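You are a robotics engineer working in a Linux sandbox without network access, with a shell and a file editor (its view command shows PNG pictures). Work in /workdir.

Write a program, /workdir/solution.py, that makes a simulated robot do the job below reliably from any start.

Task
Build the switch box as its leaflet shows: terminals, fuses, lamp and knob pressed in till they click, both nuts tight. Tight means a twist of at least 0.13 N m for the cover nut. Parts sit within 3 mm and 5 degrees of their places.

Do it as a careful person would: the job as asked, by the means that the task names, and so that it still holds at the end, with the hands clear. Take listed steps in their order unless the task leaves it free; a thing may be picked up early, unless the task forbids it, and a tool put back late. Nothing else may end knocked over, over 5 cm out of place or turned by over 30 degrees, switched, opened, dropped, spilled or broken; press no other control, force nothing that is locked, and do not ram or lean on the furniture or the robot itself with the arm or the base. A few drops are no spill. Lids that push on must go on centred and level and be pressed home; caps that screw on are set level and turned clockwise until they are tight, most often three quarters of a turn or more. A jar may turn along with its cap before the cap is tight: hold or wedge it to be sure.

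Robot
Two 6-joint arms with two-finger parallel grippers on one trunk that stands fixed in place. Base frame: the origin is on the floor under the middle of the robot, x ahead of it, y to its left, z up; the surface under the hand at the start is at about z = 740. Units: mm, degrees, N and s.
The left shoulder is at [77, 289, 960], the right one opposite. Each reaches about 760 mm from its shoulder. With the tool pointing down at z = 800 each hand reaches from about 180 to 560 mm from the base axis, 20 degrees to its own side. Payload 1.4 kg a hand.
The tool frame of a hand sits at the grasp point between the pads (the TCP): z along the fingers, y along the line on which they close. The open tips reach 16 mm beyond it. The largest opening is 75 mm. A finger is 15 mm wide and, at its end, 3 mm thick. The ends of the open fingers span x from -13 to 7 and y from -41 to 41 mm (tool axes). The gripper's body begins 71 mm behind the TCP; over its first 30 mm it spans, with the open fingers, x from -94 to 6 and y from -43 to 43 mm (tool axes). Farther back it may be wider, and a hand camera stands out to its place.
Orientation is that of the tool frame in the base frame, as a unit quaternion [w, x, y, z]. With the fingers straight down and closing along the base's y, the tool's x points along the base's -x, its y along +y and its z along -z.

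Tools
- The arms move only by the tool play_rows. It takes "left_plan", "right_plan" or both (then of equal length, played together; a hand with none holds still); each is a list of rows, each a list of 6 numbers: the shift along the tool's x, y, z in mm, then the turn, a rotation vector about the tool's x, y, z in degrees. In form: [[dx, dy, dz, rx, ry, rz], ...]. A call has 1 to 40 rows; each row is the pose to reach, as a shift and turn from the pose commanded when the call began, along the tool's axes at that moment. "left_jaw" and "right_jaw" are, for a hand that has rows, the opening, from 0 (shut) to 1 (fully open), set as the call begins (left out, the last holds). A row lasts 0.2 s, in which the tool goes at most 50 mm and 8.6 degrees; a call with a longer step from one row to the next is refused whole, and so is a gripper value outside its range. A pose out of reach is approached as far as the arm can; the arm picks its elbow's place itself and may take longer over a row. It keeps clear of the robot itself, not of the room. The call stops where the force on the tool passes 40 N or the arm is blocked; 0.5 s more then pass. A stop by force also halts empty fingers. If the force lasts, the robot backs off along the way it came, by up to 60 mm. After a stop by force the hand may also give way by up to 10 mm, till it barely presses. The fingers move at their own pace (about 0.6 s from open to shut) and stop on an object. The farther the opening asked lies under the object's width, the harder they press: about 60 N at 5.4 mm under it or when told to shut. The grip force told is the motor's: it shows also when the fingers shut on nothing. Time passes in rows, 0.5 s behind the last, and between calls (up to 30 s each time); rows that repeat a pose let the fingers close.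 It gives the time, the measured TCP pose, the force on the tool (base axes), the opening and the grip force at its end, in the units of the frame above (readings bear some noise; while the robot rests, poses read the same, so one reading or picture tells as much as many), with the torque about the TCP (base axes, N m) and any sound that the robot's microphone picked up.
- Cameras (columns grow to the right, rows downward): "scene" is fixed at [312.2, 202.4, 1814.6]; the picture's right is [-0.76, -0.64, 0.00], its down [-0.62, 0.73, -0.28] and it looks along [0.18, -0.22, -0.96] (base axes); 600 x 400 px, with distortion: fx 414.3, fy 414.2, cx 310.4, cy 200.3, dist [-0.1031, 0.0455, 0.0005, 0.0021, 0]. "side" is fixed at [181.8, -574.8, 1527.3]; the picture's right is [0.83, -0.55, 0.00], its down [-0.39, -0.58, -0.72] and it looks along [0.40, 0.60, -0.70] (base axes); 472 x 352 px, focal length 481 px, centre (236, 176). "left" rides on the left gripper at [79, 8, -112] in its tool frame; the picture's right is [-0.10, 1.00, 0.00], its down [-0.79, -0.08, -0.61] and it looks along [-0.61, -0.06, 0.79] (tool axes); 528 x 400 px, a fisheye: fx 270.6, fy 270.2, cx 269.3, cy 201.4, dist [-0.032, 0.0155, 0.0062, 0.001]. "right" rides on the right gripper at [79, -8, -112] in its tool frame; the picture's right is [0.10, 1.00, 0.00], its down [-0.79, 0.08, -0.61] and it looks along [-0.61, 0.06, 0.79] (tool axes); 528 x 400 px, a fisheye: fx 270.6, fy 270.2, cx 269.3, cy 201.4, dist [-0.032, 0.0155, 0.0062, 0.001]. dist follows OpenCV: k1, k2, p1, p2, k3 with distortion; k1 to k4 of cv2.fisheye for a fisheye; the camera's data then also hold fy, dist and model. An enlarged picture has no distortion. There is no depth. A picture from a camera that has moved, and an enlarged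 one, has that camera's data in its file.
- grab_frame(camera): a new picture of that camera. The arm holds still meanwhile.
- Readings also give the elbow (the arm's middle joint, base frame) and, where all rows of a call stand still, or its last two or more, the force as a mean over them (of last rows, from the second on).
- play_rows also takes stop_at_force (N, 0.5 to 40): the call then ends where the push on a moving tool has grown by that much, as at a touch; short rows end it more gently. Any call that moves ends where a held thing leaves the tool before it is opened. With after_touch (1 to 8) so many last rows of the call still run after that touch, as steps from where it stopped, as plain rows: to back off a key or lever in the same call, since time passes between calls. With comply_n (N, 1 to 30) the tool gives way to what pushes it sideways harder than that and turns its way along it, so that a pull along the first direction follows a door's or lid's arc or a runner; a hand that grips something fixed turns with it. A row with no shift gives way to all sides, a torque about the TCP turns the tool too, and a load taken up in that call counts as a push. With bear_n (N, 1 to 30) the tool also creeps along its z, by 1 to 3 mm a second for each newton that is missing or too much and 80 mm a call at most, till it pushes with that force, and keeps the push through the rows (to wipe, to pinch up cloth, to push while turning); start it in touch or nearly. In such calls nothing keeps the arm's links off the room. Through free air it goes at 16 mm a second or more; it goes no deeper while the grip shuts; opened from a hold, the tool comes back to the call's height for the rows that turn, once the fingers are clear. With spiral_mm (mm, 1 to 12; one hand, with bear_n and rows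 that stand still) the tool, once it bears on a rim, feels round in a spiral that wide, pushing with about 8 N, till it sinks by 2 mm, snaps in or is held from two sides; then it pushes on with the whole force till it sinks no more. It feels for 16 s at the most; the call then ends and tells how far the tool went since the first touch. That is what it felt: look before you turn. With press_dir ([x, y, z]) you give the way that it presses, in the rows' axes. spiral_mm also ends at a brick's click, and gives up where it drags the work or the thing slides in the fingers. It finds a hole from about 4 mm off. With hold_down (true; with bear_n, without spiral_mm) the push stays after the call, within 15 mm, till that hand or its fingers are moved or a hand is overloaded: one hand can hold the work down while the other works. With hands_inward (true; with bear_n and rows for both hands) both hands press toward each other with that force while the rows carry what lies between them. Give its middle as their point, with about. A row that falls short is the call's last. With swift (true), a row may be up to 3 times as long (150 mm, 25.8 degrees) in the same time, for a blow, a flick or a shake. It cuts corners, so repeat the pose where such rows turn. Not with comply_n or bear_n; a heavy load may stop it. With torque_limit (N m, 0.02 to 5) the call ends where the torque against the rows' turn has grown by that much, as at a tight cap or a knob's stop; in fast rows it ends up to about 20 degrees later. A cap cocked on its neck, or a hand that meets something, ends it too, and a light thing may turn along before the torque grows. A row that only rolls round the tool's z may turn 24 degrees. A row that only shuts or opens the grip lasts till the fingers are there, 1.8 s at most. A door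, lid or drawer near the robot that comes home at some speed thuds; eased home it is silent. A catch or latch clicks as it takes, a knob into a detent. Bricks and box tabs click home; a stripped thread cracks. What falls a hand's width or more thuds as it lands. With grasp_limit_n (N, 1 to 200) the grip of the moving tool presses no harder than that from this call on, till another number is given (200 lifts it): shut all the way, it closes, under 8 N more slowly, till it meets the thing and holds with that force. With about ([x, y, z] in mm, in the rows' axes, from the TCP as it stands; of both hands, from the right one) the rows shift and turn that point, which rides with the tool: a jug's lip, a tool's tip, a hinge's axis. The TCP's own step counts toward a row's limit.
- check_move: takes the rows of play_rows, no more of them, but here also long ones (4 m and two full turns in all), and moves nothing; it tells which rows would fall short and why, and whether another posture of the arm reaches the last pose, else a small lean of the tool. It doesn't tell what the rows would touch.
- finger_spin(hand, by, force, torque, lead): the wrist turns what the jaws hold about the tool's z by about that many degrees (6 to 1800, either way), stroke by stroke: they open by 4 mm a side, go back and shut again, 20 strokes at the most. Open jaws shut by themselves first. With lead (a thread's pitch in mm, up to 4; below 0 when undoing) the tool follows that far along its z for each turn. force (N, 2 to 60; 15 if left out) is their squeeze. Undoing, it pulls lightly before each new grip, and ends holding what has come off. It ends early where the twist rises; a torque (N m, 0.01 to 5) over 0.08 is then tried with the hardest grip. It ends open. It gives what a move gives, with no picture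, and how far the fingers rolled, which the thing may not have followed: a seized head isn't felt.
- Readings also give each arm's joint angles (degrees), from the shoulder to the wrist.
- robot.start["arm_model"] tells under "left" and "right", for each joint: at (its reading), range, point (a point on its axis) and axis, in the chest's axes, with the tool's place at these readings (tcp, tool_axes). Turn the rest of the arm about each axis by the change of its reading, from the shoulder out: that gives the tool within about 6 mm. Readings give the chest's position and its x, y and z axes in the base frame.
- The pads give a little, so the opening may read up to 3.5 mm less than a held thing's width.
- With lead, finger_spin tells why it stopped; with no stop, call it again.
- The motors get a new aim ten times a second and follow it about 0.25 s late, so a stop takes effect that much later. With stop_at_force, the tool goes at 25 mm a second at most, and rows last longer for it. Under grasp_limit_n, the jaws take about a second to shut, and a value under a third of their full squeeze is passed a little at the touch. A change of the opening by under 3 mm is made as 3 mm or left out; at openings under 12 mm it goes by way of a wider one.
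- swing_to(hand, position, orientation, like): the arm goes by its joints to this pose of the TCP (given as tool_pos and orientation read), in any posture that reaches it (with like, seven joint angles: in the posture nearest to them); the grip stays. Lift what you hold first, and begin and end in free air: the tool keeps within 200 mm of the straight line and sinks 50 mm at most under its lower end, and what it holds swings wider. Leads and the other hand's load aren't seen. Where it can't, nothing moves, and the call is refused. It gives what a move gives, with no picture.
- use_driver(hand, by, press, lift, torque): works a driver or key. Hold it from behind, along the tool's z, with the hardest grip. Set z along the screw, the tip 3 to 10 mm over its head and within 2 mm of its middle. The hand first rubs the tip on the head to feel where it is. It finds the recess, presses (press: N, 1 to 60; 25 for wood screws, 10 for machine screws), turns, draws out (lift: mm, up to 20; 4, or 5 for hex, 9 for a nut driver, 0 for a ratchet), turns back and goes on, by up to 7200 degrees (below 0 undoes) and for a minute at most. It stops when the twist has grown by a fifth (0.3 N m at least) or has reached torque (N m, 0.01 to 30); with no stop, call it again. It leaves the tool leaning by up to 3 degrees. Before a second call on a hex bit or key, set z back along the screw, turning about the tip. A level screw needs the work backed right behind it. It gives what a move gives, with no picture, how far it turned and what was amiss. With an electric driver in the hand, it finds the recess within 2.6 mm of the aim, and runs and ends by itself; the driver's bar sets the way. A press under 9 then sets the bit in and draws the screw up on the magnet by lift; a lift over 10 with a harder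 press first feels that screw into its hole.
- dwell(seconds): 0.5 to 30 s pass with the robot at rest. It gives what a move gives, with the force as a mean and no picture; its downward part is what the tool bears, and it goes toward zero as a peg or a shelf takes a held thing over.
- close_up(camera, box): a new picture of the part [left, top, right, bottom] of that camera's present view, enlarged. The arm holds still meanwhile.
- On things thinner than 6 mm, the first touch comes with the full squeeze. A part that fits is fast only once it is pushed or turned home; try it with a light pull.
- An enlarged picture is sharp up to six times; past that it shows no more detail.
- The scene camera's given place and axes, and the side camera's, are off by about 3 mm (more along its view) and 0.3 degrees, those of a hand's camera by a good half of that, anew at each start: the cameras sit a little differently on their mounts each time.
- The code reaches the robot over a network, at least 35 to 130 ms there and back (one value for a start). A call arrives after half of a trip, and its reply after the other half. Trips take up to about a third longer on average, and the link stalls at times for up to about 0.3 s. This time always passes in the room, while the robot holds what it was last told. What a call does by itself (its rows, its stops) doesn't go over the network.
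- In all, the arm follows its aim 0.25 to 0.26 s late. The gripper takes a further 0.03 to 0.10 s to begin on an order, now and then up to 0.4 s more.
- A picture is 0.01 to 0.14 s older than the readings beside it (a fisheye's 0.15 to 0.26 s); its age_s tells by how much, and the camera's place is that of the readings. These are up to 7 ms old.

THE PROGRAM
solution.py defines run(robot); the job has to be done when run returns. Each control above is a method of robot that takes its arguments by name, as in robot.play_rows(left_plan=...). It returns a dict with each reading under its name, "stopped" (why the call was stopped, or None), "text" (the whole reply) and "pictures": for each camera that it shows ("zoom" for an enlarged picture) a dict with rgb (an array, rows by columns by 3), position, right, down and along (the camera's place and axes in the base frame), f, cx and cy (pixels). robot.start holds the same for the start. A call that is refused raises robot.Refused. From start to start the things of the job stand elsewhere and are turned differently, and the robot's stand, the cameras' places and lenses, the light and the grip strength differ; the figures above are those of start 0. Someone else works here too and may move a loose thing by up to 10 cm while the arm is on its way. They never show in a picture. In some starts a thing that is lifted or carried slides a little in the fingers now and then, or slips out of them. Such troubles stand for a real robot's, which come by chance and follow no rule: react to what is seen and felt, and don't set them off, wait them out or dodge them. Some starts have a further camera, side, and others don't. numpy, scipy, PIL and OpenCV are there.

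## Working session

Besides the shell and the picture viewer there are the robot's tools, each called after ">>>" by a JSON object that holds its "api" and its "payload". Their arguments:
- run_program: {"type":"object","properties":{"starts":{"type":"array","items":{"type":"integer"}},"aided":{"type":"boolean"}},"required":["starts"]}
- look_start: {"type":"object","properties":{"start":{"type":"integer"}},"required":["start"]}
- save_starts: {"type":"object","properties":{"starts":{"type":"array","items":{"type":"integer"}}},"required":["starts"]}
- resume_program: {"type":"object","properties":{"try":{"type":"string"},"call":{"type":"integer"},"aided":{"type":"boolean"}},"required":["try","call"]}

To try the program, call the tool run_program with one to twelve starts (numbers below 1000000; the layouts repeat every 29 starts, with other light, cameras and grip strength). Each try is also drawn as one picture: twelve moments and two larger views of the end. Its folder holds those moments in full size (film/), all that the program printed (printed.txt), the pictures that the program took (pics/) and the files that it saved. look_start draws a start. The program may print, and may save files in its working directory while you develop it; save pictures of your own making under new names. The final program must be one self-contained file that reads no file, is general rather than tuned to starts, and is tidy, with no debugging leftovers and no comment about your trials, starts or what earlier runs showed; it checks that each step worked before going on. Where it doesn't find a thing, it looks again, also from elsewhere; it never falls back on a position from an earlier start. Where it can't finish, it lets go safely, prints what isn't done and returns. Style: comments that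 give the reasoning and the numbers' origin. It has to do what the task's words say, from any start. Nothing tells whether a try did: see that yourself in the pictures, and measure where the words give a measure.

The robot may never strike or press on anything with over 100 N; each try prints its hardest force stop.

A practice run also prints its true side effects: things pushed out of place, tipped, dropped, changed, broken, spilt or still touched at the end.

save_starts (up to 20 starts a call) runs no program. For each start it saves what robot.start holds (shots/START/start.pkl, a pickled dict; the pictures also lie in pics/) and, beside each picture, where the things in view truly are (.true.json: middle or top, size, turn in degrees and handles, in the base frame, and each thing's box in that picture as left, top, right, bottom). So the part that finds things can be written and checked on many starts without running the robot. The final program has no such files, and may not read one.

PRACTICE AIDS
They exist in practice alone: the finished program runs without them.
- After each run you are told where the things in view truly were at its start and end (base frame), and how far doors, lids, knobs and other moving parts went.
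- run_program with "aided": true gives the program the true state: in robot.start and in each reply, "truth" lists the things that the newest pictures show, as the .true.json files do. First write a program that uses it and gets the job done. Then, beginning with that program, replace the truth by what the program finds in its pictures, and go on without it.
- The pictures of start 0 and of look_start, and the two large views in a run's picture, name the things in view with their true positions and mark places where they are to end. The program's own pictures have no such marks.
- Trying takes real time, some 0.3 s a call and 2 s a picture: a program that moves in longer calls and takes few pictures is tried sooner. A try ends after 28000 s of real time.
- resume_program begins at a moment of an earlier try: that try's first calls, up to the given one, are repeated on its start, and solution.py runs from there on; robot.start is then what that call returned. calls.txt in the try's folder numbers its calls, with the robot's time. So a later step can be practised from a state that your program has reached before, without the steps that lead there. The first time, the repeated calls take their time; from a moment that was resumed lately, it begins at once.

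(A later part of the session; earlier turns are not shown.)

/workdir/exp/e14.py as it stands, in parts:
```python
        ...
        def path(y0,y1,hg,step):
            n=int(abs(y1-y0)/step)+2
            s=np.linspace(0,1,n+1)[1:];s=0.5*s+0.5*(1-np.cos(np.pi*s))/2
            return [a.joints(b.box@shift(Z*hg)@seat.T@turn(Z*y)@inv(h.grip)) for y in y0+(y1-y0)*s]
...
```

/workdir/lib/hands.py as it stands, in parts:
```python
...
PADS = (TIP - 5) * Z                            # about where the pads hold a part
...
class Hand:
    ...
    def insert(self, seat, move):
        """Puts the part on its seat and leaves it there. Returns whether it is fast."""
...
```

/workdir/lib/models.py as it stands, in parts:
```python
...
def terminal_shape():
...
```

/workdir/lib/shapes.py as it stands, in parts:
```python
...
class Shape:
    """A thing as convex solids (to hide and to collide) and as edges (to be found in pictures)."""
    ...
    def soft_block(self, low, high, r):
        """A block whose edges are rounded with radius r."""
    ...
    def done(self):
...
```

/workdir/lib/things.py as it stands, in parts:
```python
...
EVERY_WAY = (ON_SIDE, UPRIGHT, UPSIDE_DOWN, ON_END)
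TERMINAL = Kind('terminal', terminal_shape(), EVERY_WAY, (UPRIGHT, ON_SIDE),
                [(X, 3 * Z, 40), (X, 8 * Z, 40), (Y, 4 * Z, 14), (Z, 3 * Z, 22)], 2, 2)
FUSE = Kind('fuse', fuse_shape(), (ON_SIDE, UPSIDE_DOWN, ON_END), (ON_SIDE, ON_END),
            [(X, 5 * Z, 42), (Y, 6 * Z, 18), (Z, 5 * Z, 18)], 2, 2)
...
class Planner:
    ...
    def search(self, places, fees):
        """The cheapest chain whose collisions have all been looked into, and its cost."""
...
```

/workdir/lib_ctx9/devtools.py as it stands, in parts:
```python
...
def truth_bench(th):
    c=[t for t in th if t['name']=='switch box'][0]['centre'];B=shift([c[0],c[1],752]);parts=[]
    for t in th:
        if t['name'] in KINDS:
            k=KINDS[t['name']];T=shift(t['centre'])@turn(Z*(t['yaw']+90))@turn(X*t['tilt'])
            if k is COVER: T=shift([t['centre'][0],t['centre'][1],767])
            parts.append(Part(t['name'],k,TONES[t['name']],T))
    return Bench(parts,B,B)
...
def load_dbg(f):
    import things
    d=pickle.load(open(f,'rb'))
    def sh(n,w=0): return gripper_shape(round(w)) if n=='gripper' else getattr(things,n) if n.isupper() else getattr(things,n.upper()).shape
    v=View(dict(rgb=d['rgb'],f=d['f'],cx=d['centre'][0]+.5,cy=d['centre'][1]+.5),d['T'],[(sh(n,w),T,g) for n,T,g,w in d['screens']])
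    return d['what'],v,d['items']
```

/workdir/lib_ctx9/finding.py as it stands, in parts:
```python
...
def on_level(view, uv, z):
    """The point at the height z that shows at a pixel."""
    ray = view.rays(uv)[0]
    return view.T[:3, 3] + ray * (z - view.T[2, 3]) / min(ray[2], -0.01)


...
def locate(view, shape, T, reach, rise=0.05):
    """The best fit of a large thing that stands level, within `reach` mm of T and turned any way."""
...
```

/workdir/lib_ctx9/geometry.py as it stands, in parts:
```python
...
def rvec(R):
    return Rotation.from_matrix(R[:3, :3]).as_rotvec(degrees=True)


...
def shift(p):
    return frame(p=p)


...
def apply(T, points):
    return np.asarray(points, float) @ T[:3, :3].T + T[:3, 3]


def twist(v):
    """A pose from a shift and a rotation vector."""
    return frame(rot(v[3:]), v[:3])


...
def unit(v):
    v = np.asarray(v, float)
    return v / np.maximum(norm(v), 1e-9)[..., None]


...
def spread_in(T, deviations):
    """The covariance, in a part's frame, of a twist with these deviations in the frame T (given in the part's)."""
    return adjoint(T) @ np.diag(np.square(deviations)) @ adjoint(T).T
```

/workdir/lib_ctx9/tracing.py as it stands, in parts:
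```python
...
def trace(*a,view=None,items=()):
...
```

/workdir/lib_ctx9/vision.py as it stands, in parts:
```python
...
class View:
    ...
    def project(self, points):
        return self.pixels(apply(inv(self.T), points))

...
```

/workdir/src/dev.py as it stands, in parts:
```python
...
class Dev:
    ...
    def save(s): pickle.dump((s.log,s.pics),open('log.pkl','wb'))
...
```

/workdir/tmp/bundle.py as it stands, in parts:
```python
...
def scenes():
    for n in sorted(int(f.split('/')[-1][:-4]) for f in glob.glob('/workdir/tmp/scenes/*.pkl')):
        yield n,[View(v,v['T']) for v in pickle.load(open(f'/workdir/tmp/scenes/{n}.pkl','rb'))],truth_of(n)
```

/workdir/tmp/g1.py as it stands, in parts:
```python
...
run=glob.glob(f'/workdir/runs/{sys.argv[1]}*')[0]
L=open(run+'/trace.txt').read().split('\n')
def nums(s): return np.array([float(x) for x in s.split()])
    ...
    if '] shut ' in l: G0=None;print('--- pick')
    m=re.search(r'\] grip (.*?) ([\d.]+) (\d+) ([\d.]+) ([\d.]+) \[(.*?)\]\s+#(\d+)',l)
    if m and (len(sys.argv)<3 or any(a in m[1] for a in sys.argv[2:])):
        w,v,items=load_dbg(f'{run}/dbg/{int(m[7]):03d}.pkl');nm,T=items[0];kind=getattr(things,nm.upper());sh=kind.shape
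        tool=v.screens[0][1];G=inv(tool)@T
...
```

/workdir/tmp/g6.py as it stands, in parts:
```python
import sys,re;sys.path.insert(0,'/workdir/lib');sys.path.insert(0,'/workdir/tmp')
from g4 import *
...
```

```bash
cd /workdir; cat > tmp/h1.py <<'E'
import sys,re;sys.path.insert(0,'/workdir/lib')
from devtools import *
import things,hands,shapes,models
from hands import PADS
def nums(s): return np.array([float(x) for x in s.split()])
class NoNear(Shape):
    def edges(self,eye):
        soft=self.soft;core,along,a,b=soft.transpose(1,0,2)
        f=[((eye-core-n)*n).sum(axis=1)>0 for n in (a,b)]
        self.soft=soft[f[0]!=f[1]];r=Shape.edges(self,eye);self.soft=soft;return r
def fuse(cls,L=21,W=9,B=-4,r=1.5):
    s=cls(1.3);s.soft_block((-L,-W,B),(L,W,14),r)
    for m in (1,-1):
        s.rod(m*12,0,2.95,-11,-4,'hs');s.rod(m*12,0,1.3,-14,-11,'l')
    return s.done()
def term(cls):
    s=models.terminal_shape();s.__class__=cls;return s
SH={'fuse':[FUSE.shape,fuse(NoNear,20.9,8.97,-3.9),fuse(NoNear),fuse(NoNear,r=2)],'terminal':[TERMINAL.shape,term(NoNear)]}
for R in sys.argv[2:]:
  run=glob.glob(f'/workdir/runs/{R}*')[0]
  G0=None
  for l in open(run+'/trace.txt').read().split('\n'):
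    if '] shut ' in l: G0=None
    m=re.search(r'\] grip (.*?) ([\d.]+) (\d+) ([\d.]+) ([\d.]+) \[(.*?)\]\s+#(\d+)',l)
    if m and sys.argv[1] in m[1]:
        w,v,items=load_dbg(f'{run}/dbg/{int(m[7]):03d}.pkl');nm,T=items[0];kind=getattr(things,nm.upper())
        tool=v.screens[0][1];G=inv(tool)@T
        if G0 is None: G0=inv(shift(PADS)@twist(nums(m[6]))@shift(-PADS))@G;print('-')
        los=unit(T[:3,3]-v.T[:3,3]);out=[]
        for sh in SH[nm]:
            sp=spread_in(inv(G0)@shift(PADS),(3,.5,3,1,3,1));P=tool@G0
            f=max((Fit([v],sh,s,sp,prior=P) for s in [P]+search(v,sh,P,30,count=2)),key=lambda f:f.found-.005*f.strain)
            d=apply(f.T,kind.foot)-apply(P,kind.foot)
            out.append(f"{d@los:5.1f} {d[2]:4.1f} sw{rvec(inv(tool)@f.T@inv(G0))[1]:4.1f} f{f.found:.2f}")
        print(R,m[7],f"w{float(m[2]):.0f} el{np.degrees(np.arcsin(-los[2])):3.0f}",' |'.join(out))
E
python3 tmp/h1.py fuse 034 035; python3 tmp/h1.py terminal 034 035
```

```text
-
034 54 w41 el 32   3.3 -1.2 sw 0.8 f0.74 |  3.0 -1.3 sw 1.6 f0.86 |  3.7 -1.6 sw 1.5 f0.87 | -0.5 -0.2 sw 5.3 f0.86
-
034 56 w41 el  5   0.0  1.6 sw-1.2 f0.86 | -0.6  1.7 sw-0.9 f0.85 | -0.9  1.7 sw-0.1 f0.86 | -0.7  1.7 sw-0.7 f0.82
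034 59 w41 el  6   0.4  1.5 sw-1.3 f0.93 | -0.0  0.9 sw-0.1 f0.95 | -0.0  0.9 sw-0.1 f0.96 | -0.0  0.9 sw-0.1 f0.95
034 60 w41 el  5   0.2  1.5 sw-1.2 f0.87 | -0.5  1.6 sw-0.8 f0.84 | -0.8  1.7 sw-0.2 f0.87 | -0.7  1.6 sw-0.6 f0.81
034 63 w41 el  6   0.4  1.5 sw-1.3 f0.94 | -0.0  0.8 sw-0.1 f0.97 | -0.0  0.8 sw-0.1 f0.97 | -0.0  0.8 sw-0.1 f0.96
034 64 w41 el  6   0.2  1.5 sw-1.2 f0.85 | -0.4  1.6 sw-0.8 f0.83 | -0.8  1.6 sw-0.3 f0.86 | -0.5  1.6 sw-0.6 f0.78
034 67 w41 el  6  -0.5  1.5 sw 0.9 f0.90 | -0.0  0.9 sw-0.1 f0.92 | -0.0  0.8 sw-0.1 f0.92 | -0.0  0.8 sw-0.1 f0.91
-
034 71 w42 el 81   3.5 -3.3 sw 6.0 f0.68 |  1.3 -1.5 sw 0.1 f0.88 |  1.9 -2.1 sw-0.0 f0.88 |  1.4 -1.6 sw-0.4 f0.89
-
034 74 w17 el 24  -2.8  1.8 sw 0.2 f0.66 | -1.4  1.3 sw-0.4 f0.84 | -0.6  1.1 sw-0.4 f0.82 | -1.6  1.5 sw-0.5 f0.83
034 77 w17 el 25  -2.9  1.9 sw 0.2 f0.74 | -0.9  1.1 sw-0.5 f0.79 | -0.2  0.9 sw-0.5 f0.79 | -2.5  1.8 sw-0.1 f0.87
-
035 55 w41 el 48   1.6 -0.8 sw-0.5 f0.54 |  1.6 -0.8 sw-0.5 f0.64 |  2.4 -1.5 sw-1.0 f0.57 |  0.4  0.1 sw-0.4 f0.76
-
035 57 w41 el  3  -2.1 -0.0 sw 5.4 f0.62 | -2.1 -0.0 sw 5.3 f0.77 | -2.0 -0.0 sw 4.9 f0.71 | -2.1 -0.0 sw 6.3 f0.76
-
035 64 w41 el  3  -2.1 -0.3 sw 5.8 f0.65 | -2.2 -0.3 sw 5.8 f0.80 | -2.0 -0.3 sw 5.5 f0.76 | -2.3 -0.2 sw 5.4 f0.74
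-
035 71 w41 el 79  -3.2  3.0 sw 0.7 f0.88 | -1.4  1.2 sw-0.6 f0.91 | -0.7  0.5 sw-0.8 f0.90 | -1.3  1.0 sw-1.4 f0.91
-
035 74 w17 el  7  -1.0  1.9 sw 0.9 f0.68 | -0.2  1.8 sw 0.5 f0.66 |  0.1  1.7 sw 0.6 f0.65 | -0.1  1.8 sw 0.5 f0.64
035 77 w17 el  7  -0.6 -0.1 sw 1.8 f0.89 |  0.0 -0.7 sw 0.2 f0.98 |  0.5 -0.7 sw 0.2 f0.98 |  0.1 -0.7 sw 0.1 f0.97
035 79 w17 el  7  -0.7 -0.1 sw 1.7 f0.89 | -0.1 -0.6 sw 0.2 f0.99 |  0.4 -0.6 sw 0.2 f1.00 |  0.0 -0.6 sw 0.2 f1.00
-
035 83 w17 el 21  -0.8  2.6 sw-0.0 f0.65 | -1.2  2.8 sw 0.3 f0.79 | -0.7  2.6 sw 0.3 f0.82 | -1.2  2.8 sw 0.0 f0.79
-
035 85 w41 el 84  -3.1  2.9 sw-0.8 f0.91 | -1.1  0.9 sw-2.0 f0.91 | -1.0  0.7 sw-1.8 f0.91 | -1.3  1.1 sw-2.2 f0.91
-
035 88 w17 el 14   0.1  2.1 sw 0.9 f0.59 |  1.6  1.7 sw 0.4 f0.78 |  2.1  1.6 sw 0.5 f0.72 |  1.5  1.7 sw 0.3 f0.77
035 91 w17 el 13  -0.2  2.1 sw 0.9 f0.69 |  1.3  1.8 sw 0.5 f0.73 |  1.8  1.8 sw 0.6 f0.73 |  1.4  1.8 sw 0.4 f0.71
035 93 w17 el 13  -0.1  2.1 sw 1.0 f0.71 |  1.2  1.8 sw 0.5 f0.75 |  1.7  1.8 sw 0.6 f0.75 |  1.3  1.8 sw 0.4 f0.74
035 95 w17 el 13  -0.2  2.1 sw 1.0 f0.71 |  1.2  1.8 sw 0.5 f0.76 |  1.7  1.8 sw 0.6 f0.75 |  1.3  1.8 sw 0.4 f0.73
035 97 w17 el 13  -0.1  2.1 sw 1.0 f0.71 |  1.2  1.8 sw 0.6 f0.73 |  1.7  1.8 sw 0.7 f0.73 |  1.3  1.8 sw 0.5 f0.72
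035 99 w17 el 13  -0.2  2.1 sw 1.1 f0.69 |  1.2  1.8 sw 0.6 f0.76 |  1.6  1.8 sw 0.7 f0.75 |  1.3  1.9 sw 0.5 f0.73
035 101 w17 el 13  -0.2  2.1 sw 1.1 f0.69 |  1.2  1.8 sw 0.6 f0.75 |  1.7  1.8 sw 0.7 f0.74 |  1.3  1.8 sw 0.5 f0.72
035 103 w17 el 13  -0.2  2.1 sw 1.1 f0.70 |  1.2  1.8 sw 0.6 f0.75 |  1.6  1.8 sw 0.7 f0.74 |  1.2  1.9 sw 0.5 f0.73
035 105 w17 el 13  -0.2  2.1 sw 1.1 f0.71 |  1.2  1.8 sw 0.6 f0.75 |  1.7  1.8 sw 0.7 f0.73 |  1.3  1.8 sw 0.6 f0.72
-
034 15 w39 el 78   4.1 -4.2 sw-0.8 f0.69 |  3.5 -3.6 sw-0.5 f0.65
-
034 17 w39 el 33   0.4  0.1 sw 1.6 f0.79 |  0.4  0.1 sw 0.5 f0.81
034 20 w39 el 33   0.6 -0.1 sw 1.6 f0.75 |  0.7 -0.0 sw 0.5 f0.76
-
034 24 w39 el 56   0.5 -0.4 sw 1.6 f0.78 |  0.4 -0.2 sw 0.3 f0.82
-
034 26 w39 el  5  -0.3 -1.1 sw 0.2 f0.86 | -0.3 -1.1 sw 0.5 f0.85
-
034 28 w39 el 60   2.1 -1.4 sw 1.0 f0.74 | -0.0  0.6 sw-0.6 f0.77
034 31 w39 el 58   2.2 -1.3 sw 1.1 f0.69 |  2.7 -1.8 sw 1.6 f0.71
034 33 w39 el 58   3.6 -2.3 sw 0.2 f0.71 |  3.1 -2.1 sw 1.3 f0.70
034 35 w39 el 59   3.6 -2.3 sw 0.2 f0.71 |  3.1 -2.1 sw 1.2 f0.70
-
034 43 w39 el 17   0.6 -0.4 sw 0.7 f0.79 |  1.1 -0.5 sw 0.5 f0.75
-
034 45 w39 el  5  -1.8  0.4 sw 0.2 f0.89 | -1.8  0.4 sw 0.2 f0.89
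-
034 47 w39 el 36  -2.1  0.3 sw 1.3 f0.69 | -2.0  0.4 sw 0.1 f0.66
034 50 w39 el 35  -1.3 -0.2 sw 1.5 f0.66 | -1.3 -0.0 sw 0.4 f0.64
-
035 18 w39 el 54   1.1  0.1 sw-1.1 f0.75 |  1.1 -0.1 sw 0.4 f0.78
-
035 20 w39 el  5  -0.9 -3.5 sw 0.4 f0.83 | -0.9 -3.5 sw 0.4 f0.83
-
035 22 w39 el 58   1.3 -0.5 sw 1.3 f0.76 |  0.3  0.4 sw 0.4 f0.76
035 25 w39 el 56   1.7 -0.7 sw 1.2 f0.73 |  0.6  0.3 sw 0.3 f0.75
-
035 29 w39 el 60   0.0  0.2 sw-0.8 f0.87 |  0.2 -0.0 sw-0.0 f0.84
-
035 31 w39 el  4  -0.9 -0.1 sw 0.0 f0.89 | -0.9 -0.1 sw 0.0 f0.89
-
035 33 w39 el 59   1.3 -0.9 sw 1.1 f0.73 |  0.2  0.2 sw-0.1 f0.78
035 36 w39 el 58   0.6 -0.4 sw 1.9 f0.70 |  0.8 -0.7 sw 2.8 f0.70
-
035 40 w39 el 78   0.7 -0.9 sw 1.1 f0.61 |  1.3 -1.5 sw 0.9 f0.53
-
035 42 w39 el 35  -0.7  0.5 sw 1.6 f0.75 | -0.6  0.6 sw 0.4 f0.74
035 45 w39 el 34   0.6  0.3 sw-1.5 f0.66 |  0.6  0.1 sw-0.1 f0.65
```

```bash
cd /workdir; grep -n "cand cover nut" runs/035*/trace.txt | head -30 | cut -c1-200; python3 -c "
from PIL import Image
im=Image.open('runs/035_start68/dbg/001.jpg');print(im.size);im.resize((1400,int(1400*im.height/im.width))).save('tmp/m.png')"; cat tmp/f3.py
```

```text
117:[25 38s]   cand cover nut [452.45 465.39 748.25] [ 0.03 -0.28  0.96] 473.63 0.00 True 0.64 0.92 0.75 0.75 
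118:[25 38s]   cand cover nut [452.28 466.06 748.3 ] [ 0.   -0.53  0.85] 467.72 0.00 True 0.69 0.93 0.81 0.86 
119:[25 38s]   cand cover nut [452.64 465.09 747.5 ] [ 0. -0.  1.] 459.72 0.00 False 0.57 0.87 0.67 0.75 
120:[25 38s]   cand cover nut [452.54 468.09 747.5 ] [-0.  0. -1.] 469.31 0.02 False 0.57 0.88 0.67 0.81 
121:[25 38s]   cand cover nut [452.68 467.66 748.84] [ 0.04  0.21 -0.98] 463.02 0.02 True 0.58 0.87 0.67 0.65 
122:[25 39s]   cand cover nut [452.28 464.81 750.72] [0. 1. 0.] 473.65 0.04 False 0.87 0.93 0.98 1.37 
123:[25 39s]   cand cover nut [454.13 467.   749.17] [0.14 0.95 0.27] 472.92 0.04 True 0.58 0.85 0.66 0.61 
124:[25 39s]   cand cover nut [453.04 467.43 750.29] [ 0.03  0.65 -0.76] 453.03 0.02 True 0.59 0.83 0.66 0.66 
125:[25 39s]   cand cover nut [453.24 466.9  749.35] [0.44 0.83 0.35] 472.34 0.04 True 0.65 0.91 0.75 0.78 
126:[25 39s]   cand cover nut [452.28 464.82 750.72] [-0.  1.  0.] 472.26 0.04 False 0.87 0.93 0.98 1.37 
199:[51 115s]   cand cover nut [ 270.76 -139.62  747.5 ] [0. 0. 1.] 201.28 0.00 False 0.12 0.36 0.14 -0.16 
200:[51 115s]   cand cover nut [ 268.47 -139.23  747.5 ] [ 0. -0. -1.] 196.71 0.02 False 0.11 0.37 0.13 -0.28 
201:[51 115s]   cand cover nut [ 270.61 -140.63  750.72] [-0.  1.  0.] 196.17 0.04 False 0.14 0.36 0.15 -0.20 
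202:[51 115s]   cand cover nut [ 272.83 -139.27  750.72] [ 0.  1. -0.] 195.34 0.04 False 0.15 0.34 0.15 -0.25 
203:[51 115s]   cand cover nut [ 273.62 -140.77  750.72] [0. 1. 0.] 193.80 0.04 False 0.12 0.34 0.14 -0.26 
204:[51 115s]   cand cover nut [ 266.71 -131.97  750.72] [0. 1. 0.] 192.21 0.04 False 0.09 0.34 0.11 -0.21 
205:[51 115s]   cand cover nut [ 270.75 -139.56  747.5 ] [0. 0. 1.] 201.28 0.00 False 0.12 0.36 0.14 -0.15 
206:[51 115s]   cand cover nut [ 268.46 -139.24  747.5 ] [ 0. -0. -1.] 196.71 0.02 False 0.11 0.37 0.13 -0.27 
210:[53 119s]   cand cover nut [ 575.19 -319.42  747.5 ] [-0.  0.  1.] 77.65 0.00 False 0.01 0.13 0.03 -0.26 
211:[53 119s]   cand cover nut [ 574.64 -319.46  750.72] [-0.  1. -0.] 84.18 0.04 False 0.01 0.15 0.03 -0.26 
212:[53 119s]   cand cover nut [ 574.09 -320.5   750.72] [0. 1. 0.] 83.59 0.04 False 0.01 0.14 0.03 -0.33 
213:[53 119s]   cand cover nut [ 575.36 -317.9   750.72] [ 0.  1. -0.] 83.44 0.04 False 0.01 0.19 0.03 -0.21 
214:[53 119s]   cand cover nut [ 574.96 -317.83  750.72] [-0.  1. -0.] 82.78 0.04 False 0.01 0.14 0.03 -0.40 
215:[53 119s]   cand cover nut [ 577.76 -321.5   747.5 ] [ 0. -0. -1.] 78.21 0.02 False 0.01 0.14 0.02 -0.29 
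216:[53 119s]   cand cover nut [ 575.19 -319.43  747.5 ] [-0.  0.  1.] 77.65 0.00 False 0.01 0.13 0.03 -0.26 
217:[53 119s]   cand cover nut [ 574.63 -319.46  750.72] [-0.  1. -0.] 84.18 0.04 False 0.01 0.15 0.03 -0.26 
218:[53 119s]   cand cover nut [ 641.05 -244.47  747.5 ] [ 0. -0.  1.] 129.64 0.00 False 0.03 0.28 0.06 -0.34 
219:[53 119s]   cand cover nut [ 638.52 -244.24  750.72] [-0.  1. -0.] 135.48 0.04 False 0.02 0.28 0.06 -0.51 
220:[53 119s]   cand cover nut [ 638.16 -246.13  750.72] [ 0.  1. -0.] 135.12 0.04 False 0.03 0.29 0.06 -0.53 
221:[53 119s]   cand cover nut [ 644.86 -244.82  747.5 ] [ 0. -0. -1.] 129.34 0.02 False 0.03 0.28 0.06 -0.45 
(2428, 1320)
import sys;sys.path.insert(0,'/workdir/tmp')
from bundle import *
from finding import *
import tracing,os
want=[int(a) for a in sys.argv[1:] if a.isdigit()];ims=[]
if os.path.exists('trace.txt'): os.remove('trace.txt')
tracing.S['on']=True
crops=[]
def crop(f,c,p,n):
    c=f.project(c);k=3;S=270
    v=View(dict(rgb=cv2.warpAffine(f.rgb,np.array([[k,0,S/2-k*c[0]],[0,k,S/2-k*c[1]]]),(S,S),flags=cv2.INTER_CUBIC),f=f.f*k,cx=(f.centre[0]-c[0])*k+S/2+.5,cy=(f.centre[1]-c[1])*k+S/2+.5),f.T)
    crops.extend([cv2.putText(draw(v,[],1,1.2),str(n),(3,18),0,.6,(255,255,255),1),draw(v,[(p.kind.shape,p.T)] if p.T is not None else [],1,1.2)])
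for n,(c,f),th in scenes():
    if want and n not in want: continue
    t0=time.time();tb=truth_bench(th);trace('SCENE',n)
    bc=locate(c,BOX,shift((520,20,752)),160);board=locate(f,GROUND,bc.T,20,8);dz=752-board.T[2,3];f.T=shift(Z*dz)@f.T;board.T=shift(Z*dz)@board.T;box=locate(f,BOX,board.T,10)
    parts=[Part(p.name,p.kind,p.tone) for p in tb.parts];b=Bench(parts,board.T,box.T)
    cov=locate(f,COVER.shape,b.at(*COVER_REST,15),20);b.cover.T=cov.T;t1=time.time()
    Finder(f,b,[p for p in parts if p.T is None]).find();miss=[p for p in parts if p.T is None]
    off=tb.box@inv(board.T);bad=[]
    for p in parts:
        if p.T is None:
            for t in th:
                if t['name']==p.name: crop(f,apply(inv(off),t['centre']),p,n)
        if p.T is None or p.kind is COVER: continue
        T=off@p.T;t=min([t for t in th if t['name']==p.name],key=lambda t:norm(t['centre']-T[:3,3]))
        d=T[:3,3]-t['centre'];dt=angle(T[:3,2],Z)-t['tilt']
        if norm(d)>3.5 or abs(dt)>7: bad.append(f"{p.name[:9]} d={d.round(0)} tilt {angle(T[:3,2],Z):.0f}/{t['tilt']}");crop(f,apply(inv(off),t['centre']),p,n)
    if bad or miss: print(n,f'{t1-t0:.1f}+{time.time()-t1:.1f}s',f'{dz:.1f} {bc.found:.2f} {box.found:.2f} {board.found:.2f} {cov.found:.2f}',untwist(inv(board.T)@box.T)[[0,1,5]].round(1),'MISSING '+str([p.name for p in miss]) if miss else '',bad,flush=True)
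    f.screens=[]
    if want: ims.append(draw(f,[(p.kind.shape,p.T) for p in parts if p.T is not None]+[(BOX,b.box),(FIXTURES,b.board),(GROUND,b.board)]))
if ims: sheet(ims,1)
if crops: sheet(crops[:36],6,'/workdir/tmp/c.png')
```

View /workdir/tmp/m.png

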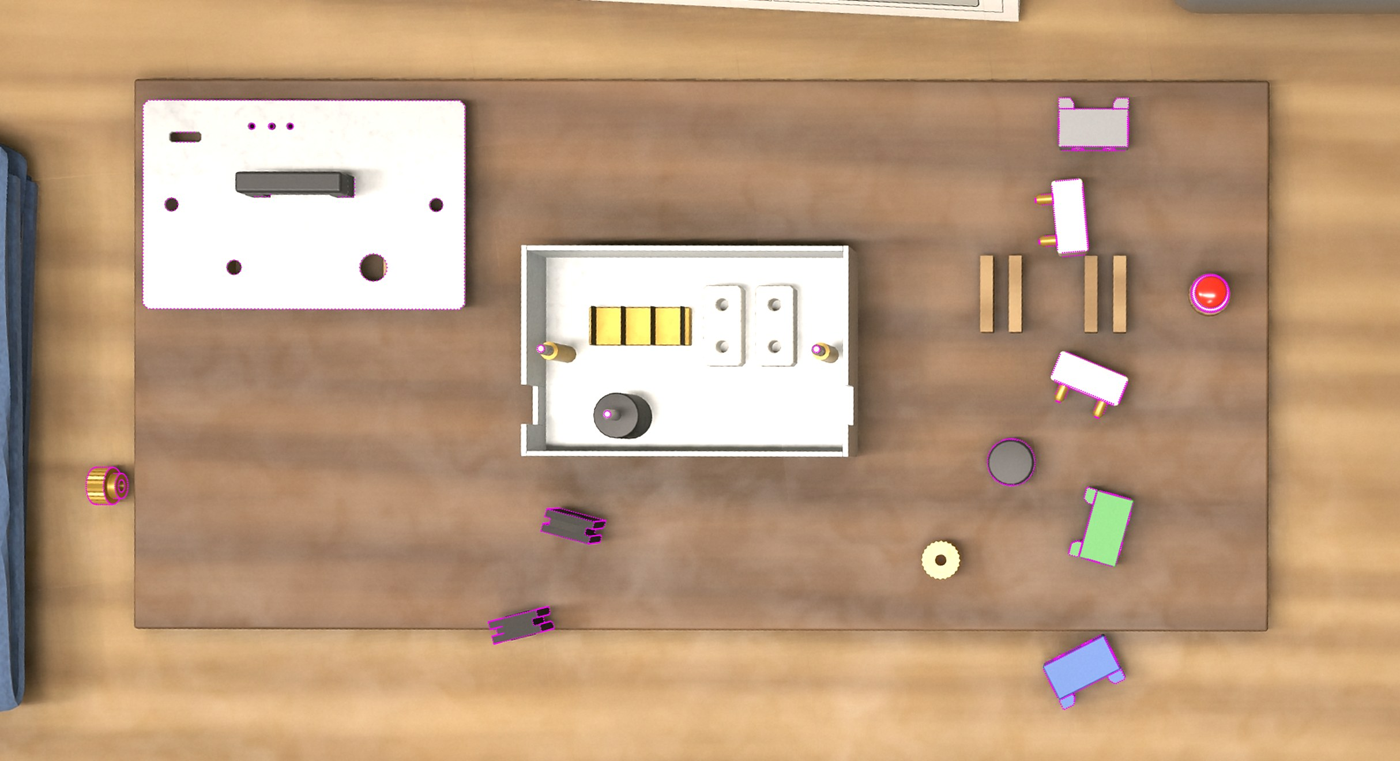

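```bash
cd /workdir; cat > tmp/h2.py <<'E'
import sys;sys.path.insert(0,'/workdir/tmp')
from bundle import *
from finding import *
def hue(v,p,r=7):
    log=np.log(cv2.GaussianBlur(v.rgb.astype(np.float32),(0,0),1.2)+10)
    med=np.median(log[log.shape[0]//4:-log.shape[0]//4:5,log.shape[1]//5:-log.shape[1]//5:5].reshape(-1,3),axis=0)
    pts=np.array([p+rot(Z*a)@X*r for a in range(0,360,30)]);uv=v.project(pts).astype(int)
    l=np.median(log[uv[:,1],uv[:,0]],axis=0)-med
    return np.median(v.rgb[uv[:,1],uv[:,0]],axis=0),np.array([l[0]-l[1],l[2]-l[1],l[1]]),np.exp(med)-10
w,v,items=load_dbg('/workdir/runs/035_start68/dbg/001.pkl')
p=on_level(v,np.array([940,560])*v.size[0]/1400,767);print(p,hue(v,p))
for n,(c,f),th in scenes():
    bc=locate(c,BOX,shift((520,20,752)),160);board=locate(f,GROUND,bc.T,20,8);tb=truth_bench(th)
    for t in th:
        if t['name']=='cover nut' and t['tilt']<5:
            print(n,*hue(f,apply(board.T@inv(tb.box),np.add(t['centre'],(0,0,7.5)))));break
E
python3 tmp/h2.py
```

```text
[409.62 -20.98 767.  ] (array([228., 211., 149.]), array([-0.13, -0.12,  0.73], dtype=float32), array([121.14,  97.03,  77.26], dtype=float32))
0 [220.  180.5  90.5] [-0.02 -0.42  0.55] [124.48  99.42  78.72]
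1 [194.  158.5  79. ] [-0.   -0.43  0.53] [110.28  88.86  70.34]
2 [212.  176.5  91. ] [-0.02 -0.41  0.52] [124.35 100.97  80.3 ]
3 [247.  214.5 127. ] [-0.05 -0.3   0.68] [128.1  103.77  84.07]
4 [255. 216. 122.] [-0.03 -0.35  0.59] [141.06 115.08  93.8 ]
5 [236. 205. 116.] [-0.02 -0.37  0.56] [132.46 112.31  93.08]
7 [187. 155.  73.] [ 0.   -0.47  0.4 ] [121.83 101.32  79.43]
8 [216.  180.5  96. ] [-0.03 -0.39  0.55] [124.8  100.21  79.6 ]
9 [210.  167.   79.5] [-0.   -0.45  0.48] [126.9  100.    76.12]
10 [174.5 145.   72.5] [-0.   -0.45  0.41] [112.45  92.85  75.57]
11 [236.  192.   96.5] [-0.02 -0.42  0.57] [130.87 103.76  81.33]
12 [178.  143.5  68. ] [-0.01 -0.45  0.43] [113.25  90.22  70.29]
13 [221.  182.5  90.5] [-0.01 -0.42  0.52] [127.76 103.89  80.9 ]
14 [199. 170.  90.] [-0.01 -0.44  0.45] [124.72 104.79  89.32]
15 [205.5 170.   84. ] [-0.01 -0.44  0.53] [119.06  96.33  76.13]
16 [238.  198.5 108. ] [-0.03 -0.35  0.66] [121.92  97.37  76.9 ]
17 [191.5 155.5  71.5] [-0.   -0.45  0.38] [127.62 102.71  76.99]
18 [242.5 208.  118.5] [-0.07 -0.3   0.68] [127.16 100.55  77.64]
19 [207.  166.   80.5] [-0.01 -0.43  0.49] [125.3   98.    75.09]
20 [255.  221.5 122.5] [-0.05 -0.33  0.58] [146.36 119.26  93.76]
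21 [255. 228. 129.] [-0.08 -0.33  0.67] [135.66 111.28  87.82]
22 [254. 252. 142.] [-0.19 -0.34  0.57] [170.14 137.78 110.71]
23 [196. 161.  80.] [-0.   -0.44  0.5 ] [115.23  94.2   74.33]
24 [209.5 166.5  79. ] [-0.   -0.43  0.47] [126.39  99.6   76.66]
25 [210.  172.   85.5] [-0.   -0.42  0.56] [115.99  94.06  73.98]
26 [196. 160.  76.] [-0.   -0.46  0.45] [122.22  98.62  76.85]
27 [202.5 164.   79. ] [-0.   -0.46  0.39] [135.17 108.47  86.29]
28 [231.  183.   83.5] [-0.01 -0.44  0.45] [144.86 112.7   82.93]
29 [171.  140.   63.5] [-0.   -0.48  0.38] [113.59  91.8   69.94]
33 [215.  179.5  95. ] [-0.02 -0.38  0.55] [123.11  99.14  77.87]
34 [255.  221.5 117.5] [-0.09 -0.38  0.57] [154.1  121.87  96.3 ]
35 [255.  255.  143.5] [-0.22 -0.35  0.54] [181.88 144.16 116.13]
```

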